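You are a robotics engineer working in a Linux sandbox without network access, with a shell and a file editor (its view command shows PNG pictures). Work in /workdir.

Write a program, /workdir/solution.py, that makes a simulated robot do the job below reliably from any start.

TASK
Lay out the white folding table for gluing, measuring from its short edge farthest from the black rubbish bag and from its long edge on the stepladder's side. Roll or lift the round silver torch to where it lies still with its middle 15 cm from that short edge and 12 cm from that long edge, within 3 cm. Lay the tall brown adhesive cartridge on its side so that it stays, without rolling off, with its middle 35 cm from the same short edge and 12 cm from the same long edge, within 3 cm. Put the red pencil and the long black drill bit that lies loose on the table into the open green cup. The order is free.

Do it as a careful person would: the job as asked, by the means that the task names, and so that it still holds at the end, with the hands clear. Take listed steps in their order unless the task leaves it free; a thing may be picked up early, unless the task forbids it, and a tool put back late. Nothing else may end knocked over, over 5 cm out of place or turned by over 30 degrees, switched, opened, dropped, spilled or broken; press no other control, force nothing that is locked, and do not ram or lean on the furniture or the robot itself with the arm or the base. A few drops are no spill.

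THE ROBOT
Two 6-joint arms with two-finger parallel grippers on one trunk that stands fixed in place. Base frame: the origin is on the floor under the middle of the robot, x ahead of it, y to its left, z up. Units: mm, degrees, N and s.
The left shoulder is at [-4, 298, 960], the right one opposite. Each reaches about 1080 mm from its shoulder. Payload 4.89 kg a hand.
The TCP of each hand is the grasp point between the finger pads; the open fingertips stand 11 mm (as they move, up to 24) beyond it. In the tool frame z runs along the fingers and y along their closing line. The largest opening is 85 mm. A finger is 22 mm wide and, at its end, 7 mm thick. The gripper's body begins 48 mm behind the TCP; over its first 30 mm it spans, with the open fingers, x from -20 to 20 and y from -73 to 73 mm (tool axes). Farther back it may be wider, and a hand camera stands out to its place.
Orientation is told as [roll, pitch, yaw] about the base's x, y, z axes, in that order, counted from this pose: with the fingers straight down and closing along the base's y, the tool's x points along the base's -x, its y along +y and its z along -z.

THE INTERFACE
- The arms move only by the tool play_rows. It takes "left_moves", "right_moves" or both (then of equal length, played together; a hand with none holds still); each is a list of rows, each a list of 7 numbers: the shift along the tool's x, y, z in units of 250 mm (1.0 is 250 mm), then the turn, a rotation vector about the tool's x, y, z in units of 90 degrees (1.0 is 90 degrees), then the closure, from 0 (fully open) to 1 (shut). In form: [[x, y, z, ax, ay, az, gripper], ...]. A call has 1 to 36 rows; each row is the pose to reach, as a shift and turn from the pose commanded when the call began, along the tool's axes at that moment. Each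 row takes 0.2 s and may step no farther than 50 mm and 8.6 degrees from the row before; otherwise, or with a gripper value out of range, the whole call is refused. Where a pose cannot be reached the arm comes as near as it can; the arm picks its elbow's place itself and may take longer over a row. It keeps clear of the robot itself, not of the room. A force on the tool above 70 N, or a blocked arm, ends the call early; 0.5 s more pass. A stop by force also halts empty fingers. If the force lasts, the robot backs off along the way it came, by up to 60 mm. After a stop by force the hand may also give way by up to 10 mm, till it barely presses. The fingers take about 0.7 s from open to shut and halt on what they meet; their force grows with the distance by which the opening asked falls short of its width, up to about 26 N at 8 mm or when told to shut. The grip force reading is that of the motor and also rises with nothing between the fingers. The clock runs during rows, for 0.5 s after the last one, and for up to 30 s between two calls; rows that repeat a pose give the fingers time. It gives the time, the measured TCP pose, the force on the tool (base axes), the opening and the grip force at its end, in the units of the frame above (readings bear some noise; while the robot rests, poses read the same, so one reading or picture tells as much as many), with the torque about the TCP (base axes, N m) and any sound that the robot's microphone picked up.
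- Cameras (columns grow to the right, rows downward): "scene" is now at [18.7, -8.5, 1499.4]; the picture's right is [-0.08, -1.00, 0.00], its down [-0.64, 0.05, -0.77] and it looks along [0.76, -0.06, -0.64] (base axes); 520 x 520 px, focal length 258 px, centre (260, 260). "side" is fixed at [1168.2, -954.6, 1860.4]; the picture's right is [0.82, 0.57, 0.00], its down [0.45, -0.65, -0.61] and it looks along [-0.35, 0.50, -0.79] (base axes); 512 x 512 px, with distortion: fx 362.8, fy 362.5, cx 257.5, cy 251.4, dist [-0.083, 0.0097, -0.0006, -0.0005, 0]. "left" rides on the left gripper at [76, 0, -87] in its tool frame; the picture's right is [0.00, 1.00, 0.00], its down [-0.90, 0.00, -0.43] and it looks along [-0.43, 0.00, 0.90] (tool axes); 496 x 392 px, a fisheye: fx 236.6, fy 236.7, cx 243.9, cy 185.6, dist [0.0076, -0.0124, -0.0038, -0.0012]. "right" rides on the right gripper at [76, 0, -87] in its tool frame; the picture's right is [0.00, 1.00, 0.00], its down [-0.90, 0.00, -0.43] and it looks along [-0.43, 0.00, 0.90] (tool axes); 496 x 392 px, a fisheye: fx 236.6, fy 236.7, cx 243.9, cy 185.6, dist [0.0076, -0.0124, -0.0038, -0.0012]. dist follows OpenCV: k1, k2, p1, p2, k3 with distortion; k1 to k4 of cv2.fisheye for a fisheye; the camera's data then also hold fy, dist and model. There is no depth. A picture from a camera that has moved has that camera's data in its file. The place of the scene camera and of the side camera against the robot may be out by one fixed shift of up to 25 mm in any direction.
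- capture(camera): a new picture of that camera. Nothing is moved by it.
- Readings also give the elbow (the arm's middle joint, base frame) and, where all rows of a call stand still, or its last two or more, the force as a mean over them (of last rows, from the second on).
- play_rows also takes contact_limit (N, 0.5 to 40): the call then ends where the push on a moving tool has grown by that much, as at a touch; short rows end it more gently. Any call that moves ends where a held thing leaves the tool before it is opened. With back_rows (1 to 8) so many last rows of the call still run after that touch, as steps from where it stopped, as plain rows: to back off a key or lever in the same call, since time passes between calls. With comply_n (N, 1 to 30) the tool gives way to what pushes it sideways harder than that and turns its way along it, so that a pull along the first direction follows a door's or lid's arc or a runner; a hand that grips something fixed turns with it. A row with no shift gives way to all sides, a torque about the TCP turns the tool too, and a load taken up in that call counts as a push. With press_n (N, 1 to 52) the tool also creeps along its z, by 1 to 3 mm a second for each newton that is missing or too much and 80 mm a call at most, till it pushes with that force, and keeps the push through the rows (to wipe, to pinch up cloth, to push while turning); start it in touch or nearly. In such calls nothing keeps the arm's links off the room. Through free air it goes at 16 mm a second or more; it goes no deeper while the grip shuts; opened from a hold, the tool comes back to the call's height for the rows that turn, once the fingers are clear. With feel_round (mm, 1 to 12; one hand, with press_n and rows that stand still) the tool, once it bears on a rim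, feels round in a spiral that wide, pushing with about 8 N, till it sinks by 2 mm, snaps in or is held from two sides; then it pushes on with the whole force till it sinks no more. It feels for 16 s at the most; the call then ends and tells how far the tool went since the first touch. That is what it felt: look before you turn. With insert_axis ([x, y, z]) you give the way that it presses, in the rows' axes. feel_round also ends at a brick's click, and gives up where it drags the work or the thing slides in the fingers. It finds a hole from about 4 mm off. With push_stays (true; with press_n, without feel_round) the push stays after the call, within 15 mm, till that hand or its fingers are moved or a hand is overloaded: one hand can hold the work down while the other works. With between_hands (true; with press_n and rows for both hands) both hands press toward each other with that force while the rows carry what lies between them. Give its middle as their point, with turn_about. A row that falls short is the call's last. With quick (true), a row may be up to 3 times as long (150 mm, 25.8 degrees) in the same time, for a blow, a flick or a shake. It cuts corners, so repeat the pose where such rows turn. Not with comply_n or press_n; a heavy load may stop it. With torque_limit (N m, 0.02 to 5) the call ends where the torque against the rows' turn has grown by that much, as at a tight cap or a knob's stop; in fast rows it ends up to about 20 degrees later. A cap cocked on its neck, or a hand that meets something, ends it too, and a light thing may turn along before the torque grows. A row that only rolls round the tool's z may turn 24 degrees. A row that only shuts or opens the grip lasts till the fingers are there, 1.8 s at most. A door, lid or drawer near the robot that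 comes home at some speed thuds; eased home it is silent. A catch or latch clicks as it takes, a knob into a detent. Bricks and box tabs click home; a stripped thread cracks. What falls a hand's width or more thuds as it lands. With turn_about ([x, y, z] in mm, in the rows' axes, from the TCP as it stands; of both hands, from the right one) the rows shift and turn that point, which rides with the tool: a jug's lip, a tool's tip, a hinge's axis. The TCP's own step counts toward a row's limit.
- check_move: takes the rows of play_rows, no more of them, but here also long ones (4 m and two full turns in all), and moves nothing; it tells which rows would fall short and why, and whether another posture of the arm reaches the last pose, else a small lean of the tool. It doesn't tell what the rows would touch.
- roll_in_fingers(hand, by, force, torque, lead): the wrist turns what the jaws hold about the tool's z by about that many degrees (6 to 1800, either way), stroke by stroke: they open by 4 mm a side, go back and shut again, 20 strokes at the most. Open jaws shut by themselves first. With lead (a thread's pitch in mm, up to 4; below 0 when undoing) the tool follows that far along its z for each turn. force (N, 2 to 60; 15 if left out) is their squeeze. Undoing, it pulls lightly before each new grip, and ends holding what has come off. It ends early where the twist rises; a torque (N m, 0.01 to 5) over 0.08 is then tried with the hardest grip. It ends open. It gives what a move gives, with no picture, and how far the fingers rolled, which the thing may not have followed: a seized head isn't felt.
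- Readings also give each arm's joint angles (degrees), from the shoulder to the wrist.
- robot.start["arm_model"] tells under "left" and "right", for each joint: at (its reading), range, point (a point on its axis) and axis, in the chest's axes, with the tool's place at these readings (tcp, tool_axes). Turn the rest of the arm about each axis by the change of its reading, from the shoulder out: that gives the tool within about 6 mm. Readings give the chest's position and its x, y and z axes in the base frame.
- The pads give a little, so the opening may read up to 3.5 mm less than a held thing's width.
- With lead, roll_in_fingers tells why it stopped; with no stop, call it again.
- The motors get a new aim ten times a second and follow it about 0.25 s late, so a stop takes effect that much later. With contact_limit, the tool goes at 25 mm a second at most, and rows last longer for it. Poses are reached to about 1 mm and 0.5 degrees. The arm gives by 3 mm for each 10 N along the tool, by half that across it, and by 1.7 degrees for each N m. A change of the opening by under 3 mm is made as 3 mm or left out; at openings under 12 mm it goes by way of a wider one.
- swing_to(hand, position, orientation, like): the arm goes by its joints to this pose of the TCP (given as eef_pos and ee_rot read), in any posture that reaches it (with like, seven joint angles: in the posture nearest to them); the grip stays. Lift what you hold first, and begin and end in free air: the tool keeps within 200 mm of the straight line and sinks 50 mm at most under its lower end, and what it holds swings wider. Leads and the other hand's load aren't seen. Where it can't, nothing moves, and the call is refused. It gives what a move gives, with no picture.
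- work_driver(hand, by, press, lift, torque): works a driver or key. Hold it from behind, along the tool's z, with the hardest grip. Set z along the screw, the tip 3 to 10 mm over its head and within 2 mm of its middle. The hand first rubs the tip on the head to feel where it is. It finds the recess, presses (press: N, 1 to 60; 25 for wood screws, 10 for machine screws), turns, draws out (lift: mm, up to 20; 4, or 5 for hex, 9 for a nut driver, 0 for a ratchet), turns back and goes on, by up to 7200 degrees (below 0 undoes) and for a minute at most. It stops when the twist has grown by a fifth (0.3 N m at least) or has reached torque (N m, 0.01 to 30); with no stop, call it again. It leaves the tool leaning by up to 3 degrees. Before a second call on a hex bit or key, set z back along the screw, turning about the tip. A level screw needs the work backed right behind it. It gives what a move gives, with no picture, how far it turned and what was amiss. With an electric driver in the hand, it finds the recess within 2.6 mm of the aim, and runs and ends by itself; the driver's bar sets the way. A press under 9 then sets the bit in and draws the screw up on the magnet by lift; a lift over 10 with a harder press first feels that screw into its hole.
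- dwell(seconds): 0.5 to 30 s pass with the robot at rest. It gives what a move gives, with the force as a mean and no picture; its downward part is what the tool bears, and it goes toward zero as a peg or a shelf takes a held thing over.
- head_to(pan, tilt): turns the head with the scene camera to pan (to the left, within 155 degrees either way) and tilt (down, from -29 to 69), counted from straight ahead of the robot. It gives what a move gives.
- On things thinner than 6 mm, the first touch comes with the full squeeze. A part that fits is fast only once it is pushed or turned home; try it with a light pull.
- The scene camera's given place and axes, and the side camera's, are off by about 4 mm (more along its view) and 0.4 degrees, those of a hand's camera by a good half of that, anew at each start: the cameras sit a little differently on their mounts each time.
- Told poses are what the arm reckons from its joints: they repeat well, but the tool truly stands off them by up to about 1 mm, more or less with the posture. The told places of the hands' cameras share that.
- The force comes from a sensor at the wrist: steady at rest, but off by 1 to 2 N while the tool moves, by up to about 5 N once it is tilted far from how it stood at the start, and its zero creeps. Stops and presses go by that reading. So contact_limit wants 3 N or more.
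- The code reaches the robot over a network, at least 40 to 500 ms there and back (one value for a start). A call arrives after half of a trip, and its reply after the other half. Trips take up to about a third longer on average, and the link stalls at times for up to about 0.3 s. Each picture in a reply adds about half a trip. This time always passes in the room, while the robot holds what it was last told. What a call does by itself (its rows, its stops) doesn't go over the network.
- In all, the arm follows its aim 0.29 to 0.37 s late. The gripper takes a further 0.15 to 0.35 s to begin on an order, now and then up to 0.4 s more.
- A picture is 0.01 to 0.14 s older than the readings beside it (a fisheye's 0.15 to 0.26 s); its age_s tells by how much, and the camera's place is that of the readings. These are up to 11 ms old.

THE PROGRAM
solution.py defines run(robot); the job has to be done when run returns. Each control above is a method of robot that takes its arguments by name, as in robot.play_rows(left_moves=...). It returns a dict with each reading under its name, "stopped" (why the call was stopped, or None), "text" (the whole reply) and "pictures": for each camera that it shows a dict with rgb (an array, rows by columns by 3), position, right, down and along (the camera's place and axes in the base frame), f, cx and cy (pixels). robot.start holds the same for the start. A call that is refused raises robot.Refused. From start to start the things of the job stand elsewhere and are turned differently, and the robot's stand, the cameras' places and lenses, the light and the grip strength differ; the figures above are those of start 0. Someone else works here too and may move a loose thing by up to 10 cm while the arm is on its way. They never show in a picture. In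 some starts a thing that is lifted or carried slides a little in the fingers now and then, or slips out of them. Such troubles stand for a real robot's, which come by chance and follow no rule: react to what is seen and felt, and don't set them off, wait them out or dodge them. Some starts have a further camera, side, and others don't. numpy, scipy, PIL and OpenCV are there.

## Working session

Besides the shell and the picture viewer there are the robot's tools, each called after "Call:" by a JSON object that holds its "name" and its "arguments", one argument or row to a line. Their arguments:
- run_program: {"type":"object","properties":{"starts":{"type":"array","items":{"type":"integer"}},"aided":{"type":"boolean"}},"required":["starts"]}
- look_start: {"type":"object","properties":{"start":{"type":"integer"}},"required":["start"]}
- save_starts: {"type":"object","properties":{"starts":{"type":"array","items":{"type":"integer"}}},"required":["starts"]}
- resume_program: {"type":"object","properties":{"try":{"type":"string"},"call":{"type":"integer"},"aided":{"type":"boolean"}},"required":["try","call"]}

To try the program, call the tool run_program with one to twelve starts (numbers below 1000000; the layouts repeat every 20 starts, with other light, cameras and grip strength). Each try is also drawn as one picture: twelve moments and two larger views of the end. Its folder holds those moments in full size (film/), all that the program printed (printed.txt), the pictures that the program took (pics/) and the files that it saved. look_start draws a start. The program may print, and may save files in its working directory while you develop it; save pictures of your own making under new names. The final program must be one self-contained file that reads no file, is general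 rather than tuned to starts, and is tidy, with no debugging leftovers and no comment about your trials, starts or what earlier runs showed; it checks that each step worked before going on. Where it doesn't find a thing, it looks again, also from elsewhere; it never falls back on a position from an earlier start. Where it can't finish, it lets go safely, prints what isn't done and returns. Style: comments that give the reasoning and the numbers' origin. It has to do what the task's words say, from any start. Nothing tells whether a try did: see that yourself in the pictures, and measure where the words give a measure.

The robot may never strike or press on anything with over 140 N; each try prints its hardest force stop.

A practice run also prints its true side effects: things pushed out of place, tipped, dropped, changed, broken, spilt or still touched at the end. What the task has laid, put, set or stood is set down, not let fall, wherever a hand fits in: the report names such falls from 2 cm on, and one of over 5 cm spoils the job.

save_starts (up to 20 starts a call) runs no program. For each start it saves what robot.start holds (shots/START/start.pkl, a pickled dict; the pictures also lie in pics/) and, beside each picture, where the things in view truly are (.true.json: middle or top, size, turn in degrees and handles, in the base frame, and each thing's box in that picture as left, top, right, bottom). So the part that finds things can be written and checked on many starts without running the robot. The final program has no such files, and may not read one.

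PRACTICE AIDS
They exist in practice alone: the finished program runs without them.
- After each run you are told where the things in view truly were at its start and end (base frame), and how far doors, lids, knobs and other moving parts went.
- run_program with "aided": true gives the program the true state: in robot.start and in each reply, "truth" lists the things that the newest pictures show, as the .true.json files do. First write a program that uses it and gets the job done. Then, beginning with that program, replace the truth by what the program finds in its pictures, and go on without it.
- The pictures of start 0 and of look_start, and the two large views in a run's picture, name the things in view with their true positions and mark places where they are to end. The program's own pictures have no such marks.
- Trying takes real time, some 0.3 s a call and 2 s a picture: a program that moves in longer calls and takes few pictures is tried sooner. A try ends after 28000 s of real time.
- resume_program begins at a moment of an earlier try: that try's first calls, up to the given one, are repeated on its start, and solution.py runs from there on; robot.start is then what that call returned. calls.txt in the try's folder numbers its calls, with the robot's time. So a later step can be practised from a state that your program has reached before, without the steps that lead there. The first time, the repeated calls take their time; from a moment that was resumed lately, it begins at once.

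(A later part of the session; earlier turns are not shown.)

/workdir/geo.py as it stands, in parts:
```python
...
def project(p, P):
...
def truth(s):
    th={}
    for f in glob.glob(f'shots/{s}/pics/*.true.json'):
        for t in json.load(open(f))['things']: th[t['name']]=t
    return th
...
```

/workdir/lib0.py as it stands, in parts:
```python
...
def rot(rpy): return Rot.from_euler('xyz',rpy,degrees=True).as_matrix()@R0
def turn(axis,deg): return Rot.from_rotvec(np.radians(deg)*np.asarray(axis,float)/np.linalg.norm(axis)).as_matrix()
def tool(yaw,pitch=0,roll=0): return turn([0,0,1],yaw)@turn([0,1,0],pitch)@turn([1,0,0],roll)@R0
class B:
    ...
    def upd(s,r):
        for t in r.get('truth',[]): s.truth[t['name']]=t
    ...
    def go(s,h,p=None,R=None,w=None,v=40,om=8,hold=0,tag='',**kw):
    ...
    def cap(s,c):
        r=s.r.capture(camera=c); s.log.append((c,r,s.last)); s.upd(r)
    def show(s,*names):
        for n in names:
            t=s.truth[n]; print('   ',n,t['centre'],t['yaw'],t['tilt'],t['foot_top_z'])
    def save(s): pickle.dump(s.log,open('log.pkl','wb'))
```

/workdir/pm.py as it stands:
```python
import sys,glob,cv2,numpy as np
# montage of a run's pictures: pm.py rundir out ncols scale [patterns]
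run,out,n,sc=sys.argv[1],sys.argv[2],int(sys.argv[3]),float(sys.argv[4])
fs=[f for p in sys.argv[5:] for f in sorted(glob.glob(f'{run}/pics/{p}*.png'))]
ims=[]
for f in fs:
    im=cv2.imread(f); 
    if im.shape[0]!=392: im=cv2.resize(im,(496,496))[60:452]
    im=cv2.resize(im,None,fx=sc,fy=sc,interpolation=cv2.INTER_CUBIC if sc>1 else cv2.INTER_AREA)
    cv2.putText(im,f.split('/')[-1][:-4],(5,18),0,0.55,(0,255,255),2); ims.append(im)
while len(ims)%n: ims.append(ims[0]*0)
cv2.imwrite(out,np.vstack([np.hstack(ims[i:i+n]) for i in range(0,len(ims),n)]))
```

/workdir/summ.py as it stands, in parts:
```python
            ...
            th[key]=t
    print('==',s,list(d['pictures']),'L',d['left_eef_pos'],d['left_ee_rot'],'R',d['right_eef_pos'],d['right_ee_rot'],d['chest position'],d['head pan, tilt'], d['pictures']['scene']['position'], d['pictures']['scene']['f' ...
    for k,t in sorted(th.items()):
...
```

Call:
{"name": "run_program", "arguments": {
  "starts": [0],
  "aided": true
}}

```text
start 0: the program ran to its end; ended at 79 s after 38 calls; force stops 0; side effects: none; picture: runs/003_start0/film.png
truly, at the start (base frame, mm): torch middle [766.0, 287.0, 902.0], turned 0.0 degrees; folding table top [894.0, -200.0, 880.0], turned -90.0 degrees; adhesive cartridge middle [895.0, -105.0, 1022.0], turned -74.0 degrees; carpenter pencil middle [654.0, -168.0, 883.0], turned 4.0 degrees; green parts cup middle [742.0, -33.0, 935.0], turned -156.0 degrees; twist drill bit middle [625.0, -410.0, 884.0], turned -86.0 degrees; cedar shim middle [710.0, -235.0, 884.0], turned 6.0 degrees; cedar shim middle [715.0, -275.0, 884.0], turned 9.0 degrees; lid middle [880.0, -215.0, 1120.0], turned -115.0 degrees; impact driver middle [730.0, -550.0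, 1018.0], turned 10.0 degrees; impact driver trigger middle [763.0, -544.0, 1025.0], slid to -0.0 (shut 0.0, open 8.0); plinth clip pack middle [755.0, -390.0, 896.0], turned 22.0 degrees; impact driver chuck middle [809.0, -536.0, 1071.0], turned to 0.0 degrees (shut 0.0, open 360.0)
truly, at the end (base frame, mm): torch middle [766.0, 287.0, 902.0], turned 0.0 degrees; folding table top [894.0, -200.0, 880.0], turned -90.0 degrees; adhesive cartridge middle [659.0, 177.0, 903.0], turned 180.0 degrees; carpenter pencil middle [654.0, -168.0, 883.0], turned 4.0 degrees; green parts cup middle [742.0, -33.0, 935.0], turned -156.0 degrees; twist drill bit middle [625.0, -410.0, 884.0], turned -86.0 degrees; hinge pack middle [860.0, 125.0, 919.0], turned 9.0 degrees; hinge pack middle [840.0, 102.0, 893.0], turned 1.0 degrees; hinge pack middle [870.0, 150.0, 893.0], turned 3.0 degrees; hinge leaflet middle [870.0, 5.0, 880.0], its own corners [[784.0, 40.0, 880.0], [811.0, -67.0, 880.0], [956.0, -30.0, 880.0], [930.0, 76.0, 881.0]], 100% lying open; open hinge carton front flap middle [961.0, 270.0, 986.0], turned to 61.9 degrees (shut 0.0, open 120.0); open hinge carton right flap middle [1039.0, 243.0, 991.0], turned to 92.0 degrees (shut 0.0, open 120.0); open hinge carton middle [1030.0, 285.0, 915.0], turned -78.0 degrees; impact driver middle [730.0, -550.0, 1018.0], turned 10.0 degrees; cedar shim middle [710.0, -235.0, 884.0], turned 6.0 degrees; impact driver chuck middle [809.0, -536.0, 1071.0], turned to 0.0 degrees (shut 0.0, open 360.0)
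truly, parts that move: impact driver trigger slides from 0 (shut) to 8 (open) mm: -0 at the start, -0 to -0 on the way, -0 at the end; impact driver chuck turns from 0 (shut) to 360 (open) degrees: 0 at the start, 0 to 0 on the way, 0 at the end; open hinge carton front flap turns from 0 (shut) to 120 (open) degrees: 62 at the start, 61.9 to 62 on the way, 61.9 at the end; open hinge carton right flap turns from 0 (shut) to 120 (open) degrees: 92 at the start, 92 to 92 on the way, 92 at the end; organizer left latch turns from 0 (shut) to 60 (open) degrees: 0 at the start, 0 to 0 on the way, 0 at the end
.2, 157.2, 52.8, -25.8] None []
    adhesive cartridge [895.0, -107.0, 1041.0] -74.0 0 [898.0, 1184.0]
 left 45.2 to [ 895. -105. 1160.] err [-0.4  0.  -1. ] [-0.2 -0.1 -0. ] F [1.2, -1.6, -5.0] T [-0.04, 0.01, 0.0] open 46.4 25.5 q [15.7, 53.2, 0.0, 38.6, 143.1, 52.8, -26.0] None []
    adhesive cartridge [895.0, -107.0, 1161.0] -74.0 1 [1018.0, 1304.0]
 left 50.0 to [ 700.  200. 1160.] err [ 0.   0.2 -0.5] [-0.  -0.1  0. ] F [1.4, -1.4, -4.9] T [-0.02, 0.03, -0.04] open 46.4 25.4 q [-10.4, 9.5, 0.0, 102.9, 142.8, 35.3, -54.4] None []
    adhesive cartridge [701.0, 199.0, 1162.0] -74.0 1 [1019.0, 1304.0]
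 left 56.4 to [ 660.  200. 1060.] err [-0.6 -0.1 -0.2] [-0.1 -0.3 -0.1] F [1.2, 0.0, -2.2] T [-0.22, 0.11, 0.09] open 46.0 25.1 q [18.4, 26.4, 0.0, 71.4, 87.6, 118.1, -69.0] None []
    adhesive cartridge [659.0, 197.0, 1058.0] -179.0 90 [1027.0, 1088.0]
 left 60.4 to [660. 180. 930.] err [-0.5 -0.1 -0.4] [-0.   0.  -0.1] F [0.4, 0.3, -2.3] T [-0.25, 0.03, 0.03] open 46.0 25.3 q [20.0, 32.8, 0.0, 81.1, 102.7, 118.0, -67.1] None []
    adhesive cartridge [659.0, 177.0, 928.0] -180.0 90 [898.0, 957.0]
 left 64.6 to [660. 180. 895.] err [-0.2  0.  10.5] [ 0.1  0.2 -0.1] F [0.5, 0.1, -1.1] T [-0.14, 0.08, 0.1] open 46.0 25.4 q [20.1, 34.3, 0.0, 82.5, 105.5, 118.2, -67.0] stopped in row 11 (left hand): the force on the tool changed by as much as was asked; the commanded pose now lies on the row's line, as far along as the tool got ["stopped in row 11 (left hand): the force on the tool changed by as much as was asked; the commanded pose now lies on the row's line, as far along as the tool got"]
    adhesive cartridge [659.0, 177.0, 903.0] 180.0 90 [874.0, 932.0]
 left 66.4 to [659.8 180.  905.5] err [0.1 0.1 0.1] [-0.1 -0.1 -0. ] F [0.7, 0.1, -1.7] T [-0.17, 0.09, 0.1] open 46.0 25.6 q [20.1, 34.3, 0.0, 82.5, 105.5, 118.1, -67.0] None []
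    adhesive cartridge [659.0, 177.0, 903.0] 180.0 90 [874.0, 933.0]
 left 68.5 to [659.8 180.  905.5] err [0.  0.1 0.1] [-0.1 -0.1 -0. ] F [1.1, 0.3, 1.3] T [-0.11, 0.1, 0.09] open 62.8 0.2 q [20.0, 34.3, 0.0, 82.5, 105.5, 118.1, -67.0] None []
    adhesive cartridge [659.0, 177.0, 903.0] 180.0 90 [874.0, 933.0]
 left 71.3 to [ 659.8  180.  1025.5] err [-0.2 -0.2 -0.5] [-0.  -0.1  0. ] F [0.3, 0.7, 1.5] T [-0.16, 0.01, 0.0] open 62.8 0.0 q [20.1, 28.8, 0.0, 72.7, 90.3, 118.1, -67.0] None []
    adhesive cartridge [659.0, 177.0, 903.0] 180.0 90 [874.0, 933.0]
    adhesive cartridge [659.0, 177.0, 903.0] 180.0 90 [874.0, 933.0]
```

```bash
cd /workdir; cut -c1-260 runs/003_start0/printed.txt | head -28; ls runs/003_start0/pics | grep png | tr '\n' ' '; python3 pm.py runs/003_start0 v/a.png 3 1.05 00[5-9] 01 02 03
```

```text
 left 2.7 to [ 450.  420. 1250.] err [-0.8  0.5  0.1] [0.2 0.  0. ] F [0.2, 0.2, 0.3] T [-0.04, 0.01, 0.02] open 85.3 0.0 q [-20.3, -14.6, 0.0, 86.7, 72.0, 89.8, -20.4] None []
 right 4.3 to [ 450. -350. 1250.] err [-0.5 -0.2 -0.1] [-0.2 -0.1 -0. ] F [0.2, -0.1, 0.4] T [0.01, 0.04, -0.03] open 85.3 0.1 q [-9.8, -13.8, 0.0, 86.1, 72.3, 89.8, -9.8] None []
 left 6.9 to [ 450.  120. 1150.] err [-0.6 -0.2 -0.4] [-0.2  0.   0. ] F [1.1, 0.6, 0.8] T [-0.1, 0.14, 0.01] open 85.3 0.0 q [21.9, -2.5, 0.0, 91.4, 88.9, 90.2, 21.9] None []
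 right 10.5 to [ 450. -170. 1270.] err [ 0.3 -0.3 -0.1] [-0.  -0.1  0.1] F [2.2, -1.8, 1.0] T [0.03, 0.16, 0.21] open 85.3 0.0 q [-12.4, -15.2, 0.0, 95.3, 62.9, 36.8, -110.9] None []
 left 14.5 to [ 450.  120. 1150.] err [-0.4  0.  -0.2] [ 0.1 -0.1  0.1] F [0.9, 0.0, 0.5] T [-0.01, 0.12, 0.01] open 50.4 0.0 q [21.8, -2.5, 0.0, 91.4, 88.9, 89.9, -68.4] None []
 left 17.5 to [ 450.  120. 1150.] err [-0.4  0.  -0.2] [ 0.1 -0.1  0. ] F [0.7, 0.0, 0.3] T [-0.01, 0.11, 0.01] open 20.4 0.0 q [21.8, -2.5, 0.0, 91.5, 88.9, 89.9, -68.3] None []
 right 21.9 to [ 450. -400. 1300.] err [-0.4 -0.1 -0.4] [-0.  -0.2 -0.1] F [0.3, -0.1, 0.4] T [0.0, 0.03, -0.02] open 85.3 0.0 q [-17.2, -12.2, 0.0, 77.1, 65.1, 90.0, -17.3] None []
 left 25.2 to [ 600.  150. 1250.] err [-0.3 -0.3 -0.3] [ 0.2 -0.  -0.1] F [0.1, -0.3, -0.6] T [0.01, 0.01, 0.0] open 85.3 0.0 q [13.7, 15.8, 0.0, 56.0, 71.9, 89.8, 13.7] None []
 left 28.6 to [ 838.7   -7.5 1165. ] err [-0.2  0.1 -0.7] [ 0.1  0.1 -0.2] F [1.3, -1.3, -0.8] T [-0.05, 0.02, -0.02] open 75.2 0.1 q [9.3, 36.8, 0.0, 66.1, 150.5, 48.0, -31.3] None []
    adhesive cartridge [895.0, -105.0, 1022.0] -74.0 0 [880.0, 1165.0]
 left 30.7 to [ 847.4  -22.5 1075. ] err [-0.4 -0.1 -0.3] [-0.  -0.  -0.2] F [2.3, -2.1, 0.1] T [0.1, 0.13, -0.09] open 75.2 0.0 q [10.4, 42.9, 0.0, 69.6, 160.8, 48.7, -30.2] None []
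    adhesive cartridge [895.0, -105.0, 1022.0] -74.0 0 [880.0, 1165.0]
 left 32.5 to [ 847.4  -22.5 1075. ] err [-0.5  0.  -0.6] [ 0.1  0.1 -0.3] F [1.3, -1.6, 0.2] T [0.08, 0.08, 0.0] open 75.2 0.0 q [10.4, 42.9, 0.0, 69.6, 160.7, 48.7, -30.3] None []
 left 34.7 to [ 894.1 -103.5 1021. ] err [ 0.1  0.3 -0.6] [ 0.1  0.1 -0.3] F [0.9, -1.2, -0.3] T [-0.01, 0.02, 0.01] open 75.2 0.1 q [15.5, 57.7, 0.0, 50.6, 159.2, 52.7, -26.0] None []
    adhesive cartridge [895.0, -105.0, 1022.0] -74.0 0 [880.0, 1165.0]
 left 37.5 to [ 894.1 -103.5 1021. ] err [-0.4 -0.6 -0.6] [ 0.1  0.1 -0.3] F [1.4, -0.9, -0.4] T [-0.04, 0.05, -0.06] open 50.0 0.0 q [15.6, 57.7, 0.0, 50.6, 159.3, 52.7, -25.9] None []
    adhesive cartridge [895.0, -105.0, 1022.0] -74.0 0 [880.0, 1165.0]
 left 39.7 to [ 894.1 -103.5 1021. ] err [-0.2 -0.4 -0.4] [-0.   0.1 -0.3] F [1.9, -1.0, 0.4] T [0.03, 0.13, -0.05] open 46.4 26.0 q [15.6, 57.7, 0.0, 50.5, 159.2, 52.7, -25.9] None []
    adhesive cartridge [894.0, -106.0, 1023.0] -74.0 0 [880.0, 1165.0]
 left 41.7 to [ 895. -105. 1040.] err [-0.3 -0.4 -1. ] [ 0.1  0.1 -0.3] F [0.5, -1.6, -5.0] T [-0.03, -0.04, 0.07] open 46.4 25.4 q [15.7, 56.9, 0.0, 49.2, 157.2, 52.8, -25.8] None []
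    adhesive cartridge [895.0, -107.0, 1041.0] -74.0 0 [898.0, 1184.0]
 left 45.2 to [ 895. -105. 1160.] err [-0.4  0.  -1. ] [-0.2 -0.1 -0. ] F [1.2, -1.6, -5.0] T [-0.04, 0.01, 0.0] open 46.4 25.5 q [15.7, 53.2, 0.0, 38.6, 143.1, 52.8, -26.0] None []
    adhesive cartridge [895.0, -107.0, 1161.0] -74.0 1 [1018.0, 1304.0]
 left 50.0 to [ 700.  200. 1160.] err [ 0.   0.2 -0.5] [-0.  -0.1  0. ] F [1.4, -1.4, -4.9] T [-0.02, 0.03, -0.04] open 46.4 25.4 q [-10.4, 9.5, 0.0, 102.9, 142.8, 35.3, -54.4] None []
    adhesive cartridge [701.0, 199.0, 1162.0] -74.0 1 [1019.0, 1304.0]
 left 56.4 to [ 660.  200. 1060.] err [-0.6 -0.1 -0.2] [-0.1 -0.3 -0.1] F [1.2, 0.0, -2.2] T [-0.22, 0.11, 0.09] open 46.0 25.1 q [18.4, 26.4, 0.0, 71.4, 87.6, 118.1, -69.0] None []
    adhesive cartridge [659.0, 197.0, 1058.0] -179.0 90 [1027.0, 1088.0]
 left 60.4 to [660. 180. 930.] err [-0.5 -0.1 -0.4] [-0.   0.  -0.1] F [0.4, 0.3, -2.3] T [-0.25, 0.03, 0.03] open 46.0 25.3 q [20.0, 32.8, 0.0, 81.1, 102.7, 118.0, -67.1] None []
000_left.png 000_right.png 000_scene.png 000_side.png 006_right.png 009_right.png 011_right.png 017_left.png 019_left.png 023_left.png 028_left.png 034_left.png 035_scene.png 037_left.png 038_scene.png 044_left.png 047_scene.png 048_left.png 
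```

View /workdir/v/a.png

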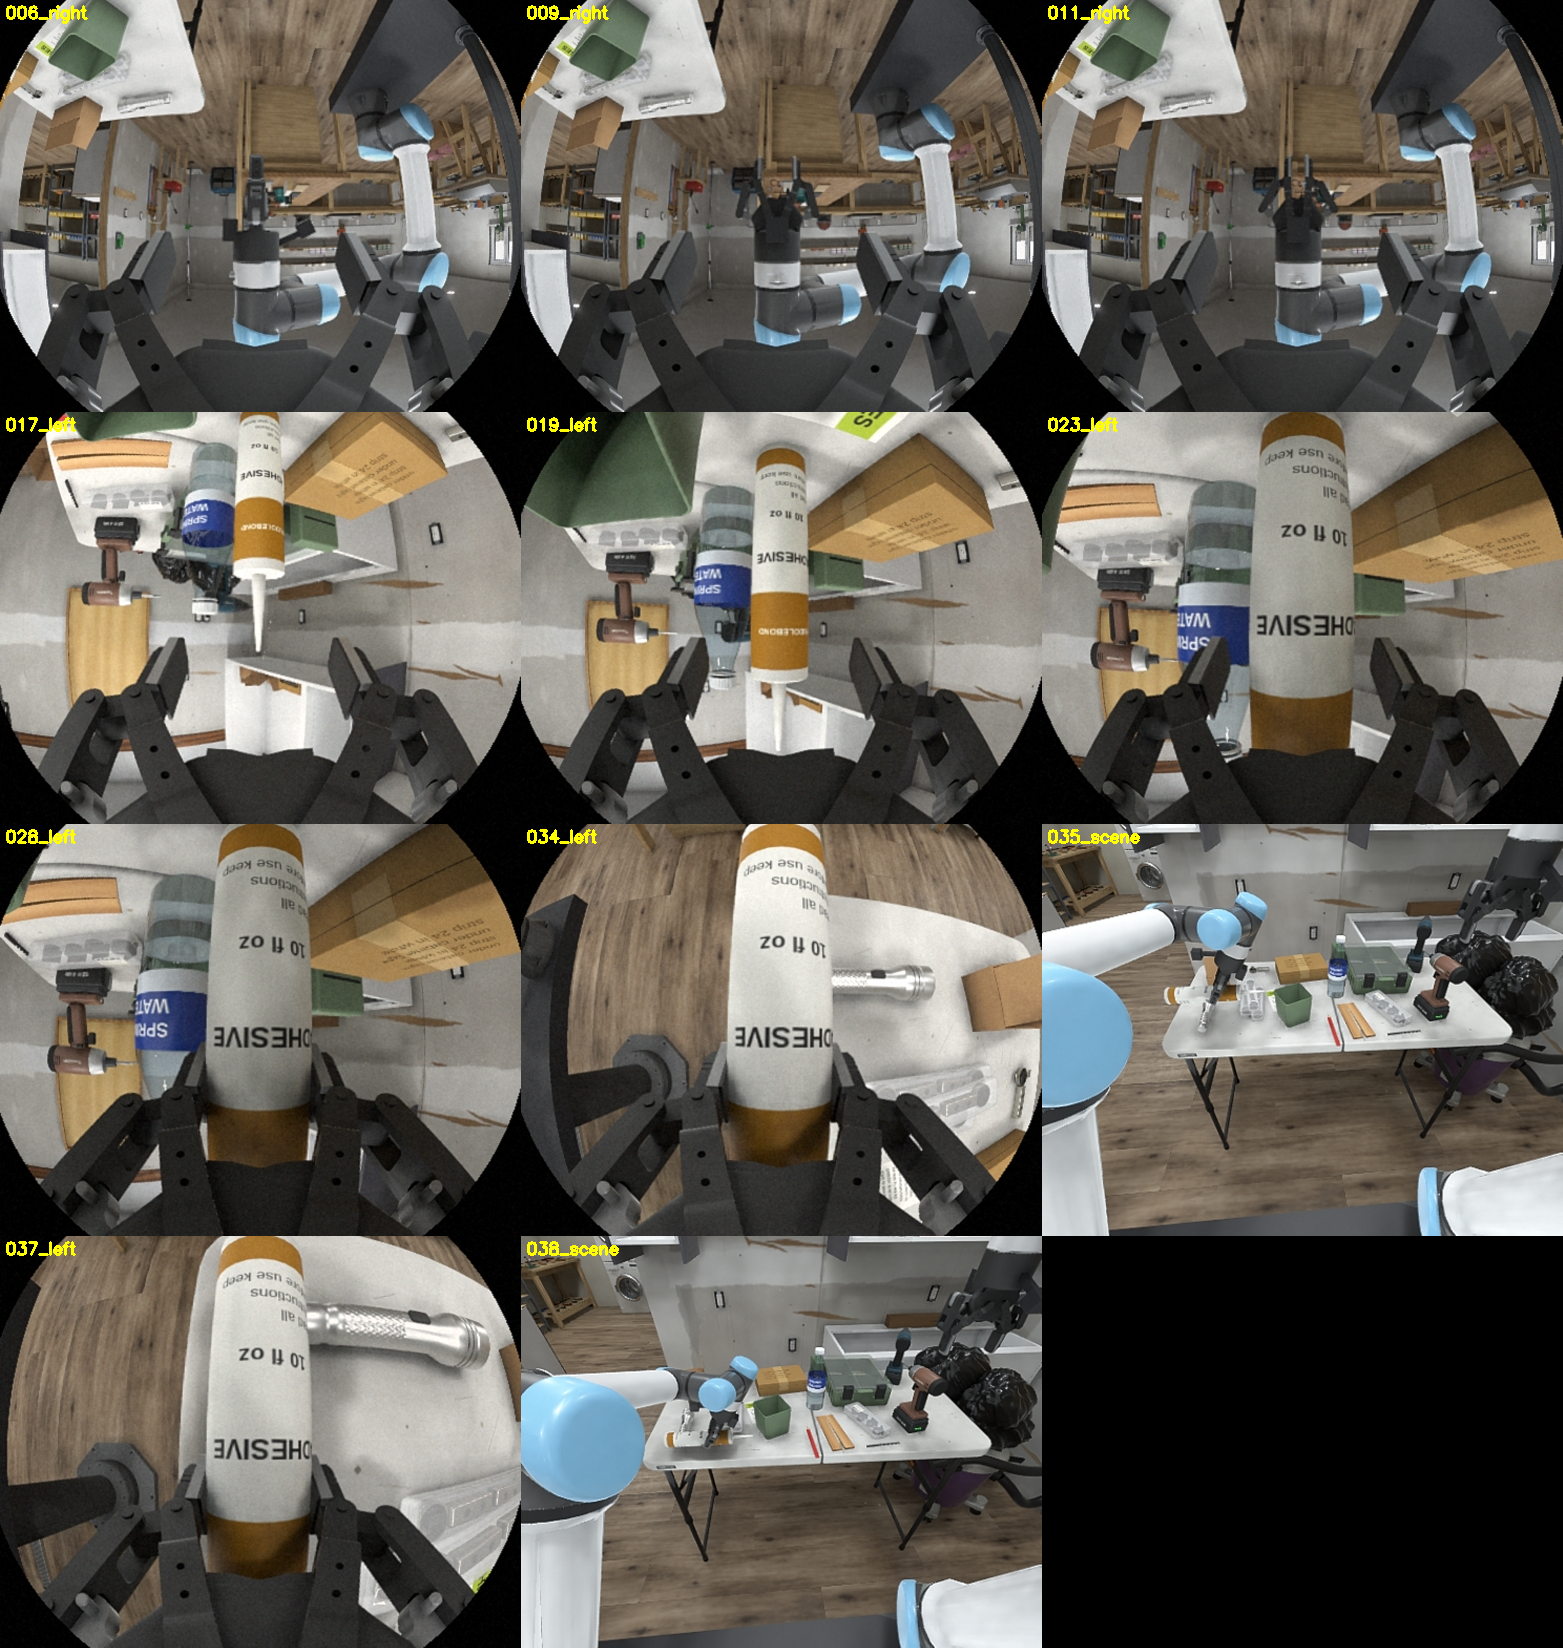

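```bash
cd /workdir; cat > gp.py <<'E'
from geo import *
from lib0 import rot
log=pickle.load(open('runs/003_start0/log.pkl','rb'))
ims=[]
for k,ax in ((0,0),(1,1),(2,1)):
    c,r,last=log[k]; p=r['pictures'][c]; R=rot(last['left_ee_rot']); t=np.array(last['left_eef_pos'])
    res=0.5
    a=np.arange(-130,130,res); z=np.arange(-310,40,res)
    Z,A=np.meshgrid(z,a,indexing='ij')
    P=t+A[...,None]*R[:,ax]+Z[...,None]*R[:,2]
    uv=project(p,P).astype(np.float32)
    im=cv2.remap(p['rgb'],uv[...,0],uv[...,1],cv2.INTER_CUBIC)[:,:,::-1]
    im=(255*(im/255.)**0.55).astype(np.uint8).copy()
    for v in range(-120,130,20): 
        x=int((v+130)/res); cv2.line(im,(x,0),(x,8),(0,255,255),1); cv2.putText(im,str(v),(x-12,20),0,.35,(0,255,255))
        for w in range(-300,40,20): cv2.circle(im,(x,int((w+310)/res)),1,(0,255,255))
    for v in range(-300,40,20): y=int((v+310)/res); cv2.putText(im,str(v),(0,y+4),0,.35,(0,255,255))
    ims.append(im)
cv2.imwrite('v/a.png',np.hstack(ims))
E
python3 gp.py
```

```text
(no output)
```

View /workdir/v/a.png

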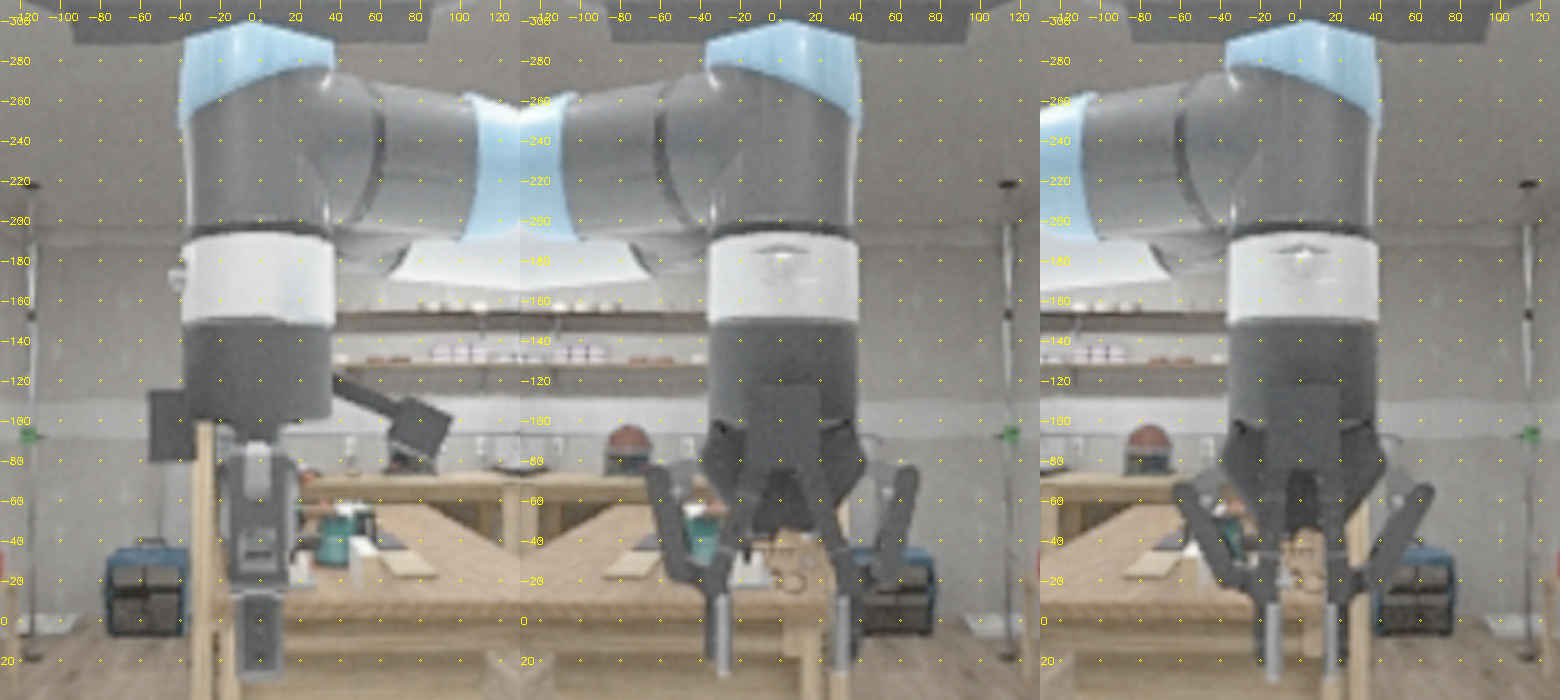

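```bash
cd /workdir; cat > exp.py <<'E'
def stick(b,name,L,half,yaw,iyaw):
    U='green parts cup'
    t=b.truth[name]; c=np.array(t['centre']); a=np.array([np.cos(np.radians(yaw)),np.sin(np.radians(yaw)),0])
    b.go('right',c+[0,0,200],tool(yaw,0),w=30); b.cap('right'); b.show(name)
    t=b.truth[name]; c=np.array(t['centre'])
    g=c-a*(L/2-12); g[2]=880+1.5
    R=tool(yaw,-40)
    corner=np.array([11,0,24.5])
    p=g-R@corner
    b.go('right',p+[0,0,60],R); b.cap('right'); b.show(name)
    b.go('right',p+[0,0,8],v=20)
    b.go('right',p+[0,0,-6],v=2,contact_limit=4)
    b.go('right',hold=3)
    b.go('right',p)
    b.go('right',w=0,hold=3); b.show(name)
    tip=R.T@(c+a*L/2-p)
    b.go('right',p+[0,0,25],v=10); b.cap('right'); b.show(name)
    b.go('right',p+[0,0,200],v=25); b.show(name)
    cup=np.array(b.truth[U]['centre']); cup[2]=880
    R2=tool(iyaw,35); a2=np.array([np.cos(np.radians(iyaw)),np.sin(np.radians(iyaw)),0])
    q=cup+a2*15+[0,0,8]-R2@tip
    b.go('right',q+[0,0,130],R2,v=25,om=6); b.cap('right'); b.cap('scene'); b.show(name)
    b.go('right',q,v=15); b.cap('right'); b.show(name,U)
    b.go('right',w=30,hold=3); b.show(name,U)
    b.go('right',q+[0,0,150],v=15); b.cap('right'); b.show(name,U)
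def run(robot):
    b=B(robot)
    b.go('left',(450,420,1250),tool(0))
    stick(b,'carpenter pencil',145,3.5,4,40)
    b.go('right',(600,-300,1200),tool(60))
    stick(b,'twist drill bit',120,4,94,60)
    b.go('right',(450,-400,1250),tool(0))
    T='torch'; U='green parts cup'
    c=np.array(b.truth[T]['centre'])
    b.go('left',c+[20,0,160],tool(0),w=60); b.cap('left'); b.show(T)
    b.go('left',c+[60,40,120],tool(0)); b.cap('left')
    c=np.array(b.truth[T]['centre'])
    b.go('left',c+[0,0,60],tool(0))
    b.go('left',c+[0,0,4],v=15); b.cap('left')
    b.go('left',w=0,hold=3); b.show(T)
    b.go('left',c+[0,0,20],v=10,hold=3); b.show(T)
    b.go('left',(714,263,922),v=15); b.show(T)
    b.go('left',(714,263,895),v=2,contact_limit=3); b.show(T)
    b.go('left',w=50,hold=3); b.show(T)
    b.go('left',(714,263,1050),v=15); b.cap('left'); b.show(T)
    r=robot.dwell(seconds=10); b.upd(r); b.show(T)
    # pinch the cup's wall and slide it
    t=b.truth[U]; c=np.array(t['centre']); yaw=t['yaw']+180
    n=turn([0,0,1],yaw)@[0,1,0]
    b.go('left',c+[40,0,200],tool(0),w=30); b.cap('left')
    b.go('left',c+[80,80,200],tool(0),w=30); b.cap('left')
    g=c+n*49; g[2]=990
    b.go('left',g+[0,0,60],tool(yaw)); b.cap('left')
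    b.go('left',g,v=10); b.cap('left'); b.show(U)
    b.go('left',w=0,hold=3); b.show(U)
    b.go('left',g+[-70,-30,0],v=6); b.show(U)
    b.go('left',w=30,hold=3); b.show(U)
    b.go('left',g+[-70,-30,100],v=15); b.cap('left'); b.show(U,'carpenter pencil','twist drill bit')
    b.save()
E
cat lib0.py exp.py > solution.py
```

```text
(no output)
```

Call:
{"name": "run_program", "arguments": {
  "starts": [0],
  "aided": true
}}

```text
start 0: the program ran to its end; ended at 132 s after 71 calls; force stops 0; side effects: parts cup was pushed out of place; picture: runs/004_start0/film.png
truly, at the start (base frame, mm): torch middle [766.0, 287.0, 902.0], turned 0.0 degrees; folding table top [894.0, -200.0, 880.0], turned -90.0 degrees; adhesive cartridge middle [895.0, -105.0, 1022.0], turned -74.0 degrees; carpenter pencil middle [654.0, -168.0, 883.0], turned 4.0 degrees; green parts cup middle [742.0, -33.0, 935.0], turned -156.0 degrees; twist drill bit middle [625.0, -410.0, 884.0], turned -86.0 degrees; cedar shim middle [710.0, -235.0, 884.0], turned 6.0 degrees; cedar shim middle [715.0, -275.0, 884.0], turned 9.0 degrees; lid middle [880.0, -215.0, 1120.0], turned -115.0 degrees; impact driver middle [730.0, -550.0, 1018.0], turned 10.0 degrees; impact driver trigger middle [763.0, -544.0, 1025.0], slid to -0.0 (shut 0.0, open 8.0); plinth clip pack middle [755.0, -390.0, 896.0], turned 22.0 degrees; impact driver chuck middle [809.0, -536.0, 1071.0], turned to 0.0 degrees (shut 0.0, open 360.0)
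truly, at the end (base frame, mm): torch middle [714.0, 264.0, 902.0], turned 0.0 degrees; folding table top [894.0, -200.0, 880.0], turned -90.0 degrees; adhesive cartridge middle [895.0, -105.0, 1022.0], turned -74.0 degrees; carpenter pencil middle [683.0, -70.0, 942.0], turned 29.0 degrees; green parts cup middle [683.0, -61.0, 935.0], turned -152.0 degrees; twist drill bit middle [704.0, -52.0, 925.0], turned -85.0 degrees; cam fitting middle [663.0, -55.0, 890.0], turned -150.0 degrees; cam fitting middle [689.0, -41.0, 890.0], turned -156.0 degrees; cam fitting middle [676.0, -83.0, 890.0], turned -155.0 degrees; hinge pack middle [840.0, 102.0, 893.0], turned 1.0 degrees; lid middle [880.0, -215.0, 1120.0], turned -115.0 degrees; hinge pack middle [860.0, 125.0, 919.0], turned 9.0 degrees; cedar shim middle [710.0, -235.0, 884.0], turned 6.0 degrees; hinge leaflet middle [878.0, 8.0, 880.0], its own corners [[790.0, 38.0, 880.0], [823.0, -67.0, 880.0], [966.0, -23.0, 880.0], [934.0, 82.0, 881.0]], 100% lying open; water bottle middle [880.0, -215.0, 1001.0], turned -115.0 degrees; hinge pack middle [870.0, 150.0, 893.0], turned 3.0 degrees
truly, parts that move: impact driver trigger slides from 0 (shut) to 8 (open) mm: -0 at the start, -0 to -0 on the way, -0 at the end; impact driver chuck turns from 0 (shut) to 360 (open) degrees: 0 at the start, 0 to 0 on the way, -0 at the end; organizer left latch turns from 0 (shut) to 60 (open) degrees: 0 at the start, 0 to 0 on the way, 0 at the end; impact driver direction switch slides from 0 (shut) to 7 (open) mm: 0 at the start, 0 to 0 on the way, 0 at the end; organizer right latch turns from 0 (shut) to 60 (open) degrees: 0 at the start, 0 to 0 on the way, 0 at the end; impact driver battery release catch turns from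 0 (shut) to 14 (open) degrees: -0 at the start, -0 to -0 on the way, -0 at the end; open hinge carton front flap turns from 0 (shut) to 120 (open) degrees: 61.9 at the start, 61.9 to 61.9 on the way, 61.9 at the end; open hinge carton right flap turns from 0 (shut) to 120 (open) degrees: 92 at the start, 92 to 92 on the way, 92 at the end
 0.0 0 [880.0, 924.0]
 left 99.2 to [ 714.  263. 1050.] err [ 0.  -0.5  0. ] [0. 0. 0.] F [0.5, 0.2, 0.4] T [-0.04, 0.06, -0.01] open 49.6 0.0 q [2.0, 23.7, 0.0, 74.6, 98.4, 90.0, 2.0] None []
    torch [714.0, 264.0, 902.0] 0.0 0 [880.0, 924.0]
    torch [714.0, 264.0, 902.0] 0.0 0 [880.0, 924.0]
 left 113.0 to [ 793.  -30. 1135.] err [-15.1  45.1 -14.6] [ 0.3 -0.3  0.1] F [0.2, -0.2, -0.7] T [-0.01, 0.02, 0.01] open 29.6 0.1 q [20.0, 60.0, 0.0, 1.1, 61.6, 89.8, 19.9] None ['left hand out of reach, approached as far as the arm can: row 7 (row 7: joint 3 at its end (1 is at the shoulder); short by 12.0 mm and 0.0 degrees)']
 left 114.8 to [ 833.   50. 1135.] err [-52.3 -31.  -13.8] [ 0.3 -0.6  0. ] F [0.8, -0.3, 0.4] T [0.04, 0.1, 0.01] open 29.6 0.1 q [19.7, 59.4, 0.0, 2.3, 62.3, 89.9, 19.7] None ['left hand out of reach, approached as far as the arm can: row 1 (row 1: joint 3 at its end (1 is at the shoulder); short by 30.0 mm and 0.0 degrees)']
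 left 117.1 to [ 730.    13.3 1050. ] err [-0.3  0.6 -0.4] [ 0.   0.2 -0. ] F [0.8, -0.1, 0.4] T [0.02, 0.1, 0.01] open 29.6 0.1 q [21.4, 41.3, 0.0, 46.9, 88.0, 89.9, 49.4] None []
 left 119.9 to [730.   13.3 990. ] err [-0.1  0.1 -0.7] [-0.   0.2  0.1] F [0.3, -0.1, 0.7] T [0.02, 0.05, 0.01] open 29.6 0.1 q [21.4, 41.8, 0.0, 54.9, 96.5, 89.9, 49.2] None []
    green parts cup [753.0, -30.0, 935.0] -152.0 0 [880.0, 990.0]
 left 122.9 to [730.   13.3 990. ] err [ 0.1 -0.2  0.5] [0.6 0.2 0.1] F [0.6, 0.4, 2.3] T [-0.4, -0.08, 0.03] open 3.1 21.4 q [21.3, 41.5, 0.0, 55.4, 97.2, 89.5, 49.1] None []
    green parts cup [753.0, -31.0, 936.0] -152.0 1 [880.0, 991.0]
 left 126.5 to [660.  -16.7 990. ] err [0.1 0.  0.3] [ 0.6  0.1 -0. ] F [1.2, 0.8, 2.4] T [-0.34, -0.13, 0.09] open 3.1 21.5 q [25.5, 35.0, 0.0, 66.3, 101.7, 89.6, 53.5] None []
    green parts cup [684.0, -61.0, 935.0] -152.0 1 [880.0, 991.0]
 left 128.7 to [660.  -16.7 990. ] err [-0.3 -0.3 -0.7] [ 0.2 -0.1  0. ] F [0.3, 0.1, 0.8] T [-0.03, 0.02, 0.01] open 30.0 0.0 q [25.7, 35.1, 0.0, 66.1, 101.5, 90.0, 53.6] None []
    green parts cup [683.0, -61.0, 935.0] -152.0 0 [880.0, 990.0]
 left 131.0 to [ 660.   -16.7 1090. ] err [-0.3 -0.2 -0.4] [ 0.2 -0.2  0. ] F [0.8, -0.3, 0.1] T [0.03, 0.1, 0.01] open 30.0 0.0 q [25.7, 33.9, 0.0, 53.3, 87.5, 90.0, 53.6] None []
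    green parts cup [683.0, -61.0, 935.0] -152.0 0 [880.0, 990.0]
    carpenter pencil [683.0, -70.0, 942.0] 29.0 50 [884.0, 1000.0]
    twist drill bit [704.0, -52.0, 925.0] -85.0 86 [884.0, 966.0]
```

```bash
cd /workdir; sed -E 's/ q \[[^]]*\]//; s/ T \[[^]]*\]//; s/; the commanded pose.*//' runs/004_start0/printed.txt | cut -c1-200 | head -64; ls runs/004_start0/pics | grep png | tr '\n' ' '; python3 pm.py runs/004_start0 v/a.png 4 0.8 "00[1-9]_[lr]" "0[1-9]?_[lr]"
```

```text
 left 2.7 to [ 450.  420. 1250.] err [-0.8  0.5  0.1] [0.2 0.  0. ] F [0.2, 0.2, 0.3] open 85.3 0.0 None []
 right 4.9 to [ 654. -168. 1083.] err [-0.1  0.4 -0.5] [0.3 0.2 0.1] F [-0.1, -0.3, 0.5] open 30.4 0.0 None []
    carpenter pencil [654.0, -168.0, 883.0] 4.0 0 [880.0, 887.0]
 right 7.8 to [ 586.3 -172.7  967.3] err [-0.8 -0.4 -0.4] [ 0.  -0.1 -0.1] F [1.3, 0.0, 0.9] open 30.4 0.0 None []
    carpenter pencil [654.0, -168.0, 883.0] 4.0 0 [880.0, 887.0]
 right 9.9 to [ 586.3 -172.7  915.3] err [ 0.1 -0.3 -0.4] [ 0.  -0.1 -0.1] F [1.2, 0.4, 1.4] open 30.4 0.1 None []
 right 12.6 to [ 586.3 -172.7  901.3] err [ 0.1 -0.3  3.5] [ 0.1 -0.1 -0.1] F [1.7, 0.8, 2.3] open 30.4 0.0 stopped in row 8 (right hand): the force on the tool changed by as much as was asked
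 right 14.4 to [ 586.4 -173.   904.8] err [0.1 0.  0. ] [-0.1  0.1 -0. ] F [1.4, 0.6, 1.9] open 30.4 0.0 None []
 right 15.6 to [ 586.3 -172.7  907.3] err [ 0.1 -0.4 -0.4] [-0.1  0.1 -0. ] F [1.4, 0.3, 1.0] open 30.4 0.1 None []
 right 17.8 to [ 586.3 -172.7  907.3] err [ 0.1 -0.4 -0.4] [-0.1  0.1 -0. ] F [1.2, 0.4, 1.2] open 14.1 26.0 None []
    carpenter pencil [655.0, -168.0, 884.0] 4.0 0 [880.0, 887.0]
 right 19.3 to [ 586.3 -172.7  932.3] err [-0.1 -0.3 -0.1] [-0.1  0.1 -0. ] F [1.4, 0.8, 0.6] open 14.1 26.2 None []
    carpenter pencil [654.0, -168.0, 909.0] 4.0 0 [905.0, 912.0]
 right 22.3 to [ 586.3 -172.7 1107.3] err [ 0.2 -0.3  0.1] [-0.1  0.1 -0. ] F [1.5, 0.4, 1.3] open 14.1 26.4 None []
    carpenter pencil [654.0, -168.0, 1084.0] 4.0 0 [1080.0, 1088.0]
 right 25.4 to [ 743.7  -31.6 1159.8] err [-41.8 -37.9 -15. ] [  0.3 -19.1  10.1] F [0.3, 0.4, -0.5] open 14.1 25.5 None ['right hand out of reach, approached as far as the arm can: row 11 (row 11: jo
    carpenter pencil [721.0, -65.0, 1076.0] 24.0 56 [1014.0, 1138.0]
 right 29.6 to [ 743.7  -31.6 1029.8] err [ 0.1 -0.2  0.5] [0. 0. 0.] F [-0.4, 0.3, 0.3] open 14.1 25.5 None []
    carpenter pencil [759.0, -29.0, 958.0] 23.0 61 [893.0, 1024.0]
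    green parts cup [752.0, -30.0, 935.0] -152.0 0 [880.0, 990.0]
 right 32.4 to [ 743.7  -31.6 1029.8] err [ 0.2 -0.3  0.5] [0. 0. 0.] F [-0.4, 0.7, 0.2] open 30.0 0.1 None []
    carpenter pencil [750.0, -36.0, 942.0] 25.0 50 [884.0, 1000.0]
    green parts cup [752.0, -30.0, 935.0] -152.0 0 [880.0, 990.0]
 right 33.8 to [ 743.7  -31.6 1179.8] err [  -1.    -0.8 -132.5] [-0.  -0.3  0. ] F [-0.2, 0.1, -0.1] open 30.0 0.0 None ['right hand out of reach, approached as far as the arm can: row 2 (row 2: join
    carpenter pencil [750.0, -36.0, 942.0] 25.0 50 [884.0, 1000.0]
    green parts cup [752.0, -30.0, 935.0] -152.0 0 [880.0, 990.0]
 right 38.2 to [ 600. -300. 1200.] err [1.  0.9 0.5] [-0.  -0.1 -0.1] F [0.0, 0.1, 0.4] open 30.0 0.1 None []
 right 40.2 to [ 625. -410. 1084.] err [0.7 0.1 1.1] [-0.2  0.1 -0.1] F [0.0, 0.2, 1.1] open 30.0 0.1 None []
    twist drill bit [625.0, -410.0, 884.0] -86.0 0 [880.0, 888.0]
 right 42.8 to [ 628.9 -465.2  967.3] err [0.6 0.2 0.8] [ 0.3 -0.  -0.2] F [0.2, -0.1, 2.4] open 30.0 0.0 None []
    twist drill bit [625.0, -410.0, 884.0] -86.0 0 [880.0, 888.0]
 right 45.8 to [ 628.9 -465.2  915.3] err [ 0.  -0.6  0.5] [ 0.1  0.1 -0. ] F [2.1, -1.1, 1.4] open 30.0 0.0 None []
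 right 48.3 to [ 628.9 -465.2  901.3] err [ 0.3 -1.   3.6] [-0.   0.1  0. ] F [2.0, -0.7, 2.7] open 30.0 0.0 stopped in row 7 (right hand): the force on the tool changed by as much as was asked
 right 50.0 to [ 629.2 -466.2  904.9] err [0. 0. 0.] [ 0.1  0.1 -0. ] F [1.8, -0.9, 2.3] open 30.0 0.1 None []
 right 51.2 to [ 628.9 -465.2  907.3] err [ 0.4  0.3 -0. ] [ 0.1  0.1 -0. ] F [2.0, -1.0, 1.3] open 30.0 0.1 None []
 right 53.5 to [ 628.9 -465.2  907.3] err [-0.5 -0.  -0. ] [ 0.1  0.1 -0. ] F [2.0, -1.0, 1.7] open 7.6 25.9 None []
    twist drill bit [625.0, -410.0, 884.0] -86.0 0 [880.0, 888.0]
 right 55.0 to [ 628.9 -465.2  932.3] err [-0.4  0.2  0.6] [ 0.1  0.1 -0. ] F [2.2, -1.1, 0.8] open 7.6 26.1 None []
    twist drill bit [625.0, -410.0, 910.0] -86.0 0 [906.0, 914.0]
 right 58.1 to [ 628.9 -465.2 1107.3] err [-0.4  0.1  0.1] [0.  0.1 0. ] F [2.1, -1.2, 0.4] open 7.6 25.6 None []
    twist drill bit [625.0, -410.0, 1084.0] -86.0 0 [1080.0, 1088.0]
 right 62.5 to [ 755.8  -23.3 1135.4] err [-27.2 -91.5  -6.5] [ -0.1 -15.1  -7.6] F [-0.2, 0.3, -0.4] open 7.6 25.7 None ['right hand out of reach, approached as far as the arm can: row 16 (row 16: jo
    twist drill bit [728.0, -106.0, 1070.0] -108.0 60 [1017.0, 1124.0]
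 right 66.5 to [ 755.8  -23.3 1005.4] err [ -9.4 -26.2  33.9] [ 0.4 -0.5  0.1] F [-0.3, 0.4, -0.6] open 7.6 25.7 None ['right hand out of reach, approached as far as the arm can: row 9 (row 9: joint 3
    twist drill bit [747.0, -40.0, 980.0] -108.0 59 [927.0, 1034.0]
    green parts cup [752.0, -30.0, 935.0] -152.0 0 [880.0, 990.0]
 right 69.3 to [ 746.4  -49.5 1039.3] err [-0.2 -0.1 -0.1] [-0.1  0.1  0. ] F [-0.1, 0.4, -0.2] open 30.4 0.1 None []
    twist drill bit [773.0, -21.0, 925.0] -85.0 86 [884.0, 966.0]
    green parts cup [753.0, -30.0, 935.0] -152.0 0 [880.0, 990.0]
 right 70.5 to [ 755.8  -23.3 1155.4] err [ -10.3  -26.  -113.3] [0. 0. 0.] F [-0.1, 0.4, -0.4] open 30.4 0.1 None ['right hand out of reach, approached as far as the arm can: row 1 (row 1: joint 3 at
    twist drill bit [773.0, -21.0, 925.0] -85.0 86 [884.0, 966.0]
    green parts cup [753.0, -30.0, 935.0] -152.0 0 [880.0, 990.0]
 right 74.8 to [ 450. -400. 1250.] err [-0.8  0.1  0.1] [-0.3 -0.1  0.1] F [0.4, 0.3, 0.4] open 30.4 0.1 None []
 left 78.0 to [ 786.  287. 1062.] err [-0.3 -1.2  0.3] [-0.1 -0.   0.1] F [0.2, -0.6, 0.2] open 60.5 0.1 None []
    torch [766.0, 287.0, 902.0] 0.0 0 [880.0, 924.0]
 left 80.0 to [ 826.  327. 1022.] err [ 0.  -0.4  0.7] [0.1 0.  0. ] F [0.3, -0.1, 0.8] open 60.5 0.0 None []
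 left 82.2 to [766. 287. 962.] err [-0.2 -0.4  0.1] [-0.1 -0.2 -0. ] F [0.2, 0.3, 1.1] open 60.5 0.0 None []
 left 84.0 to [766. 287. 906.] err [ 0.2 -0.2  0.2] [0. 0. 0.] F [0.4, 0.2, 0.2] open 60.5 0.1 None []
 left 87.0 to [766. 287. 906.] err [ 0.3 -0.2  0.2] [ 0.  -0.1  0. ] F [-0.2, 0.2, 0.3] open 29.6 26.2 None []
    torch [766.0, 287.0, 902.0] 0.0 0 [880.0, 924.0]
 left 88.9 to [766. 287. 922.] err [ 0.3 -0.4  0. ] [0. 0. 0.] F [0.4, -0.3, -2.3] open 29.6 25.8 None []
    torch [766.0, 287.0, 918.0] 0.0 0 [896.0, 940.0]
 left 90.7 to [714. 263. 922.] err [-0.1 -0.1  0.2] [0. 0. 0.] F [0.5, 0.1, -2.1] open 29.6 25.7 None []
    torch [714.0, 263.0, 918.0] 0.0 0 [896.0, 940.0]
000_left.png 000_right.png 000_scene.png 000_side.png 003_right.png 006_right.png 015_right.png 019_right.png 020_scene.png 022_right.png 026_right.png 030_right.png 032_right.png 041_right.png 045_right.png 046_scene.png 048_right.png 052_right.png 056_left.png 059_left.png 062_left.png 072_left.png 076_left.png 078_left.png 081_left.png 083_left.png 089_left.png 
```

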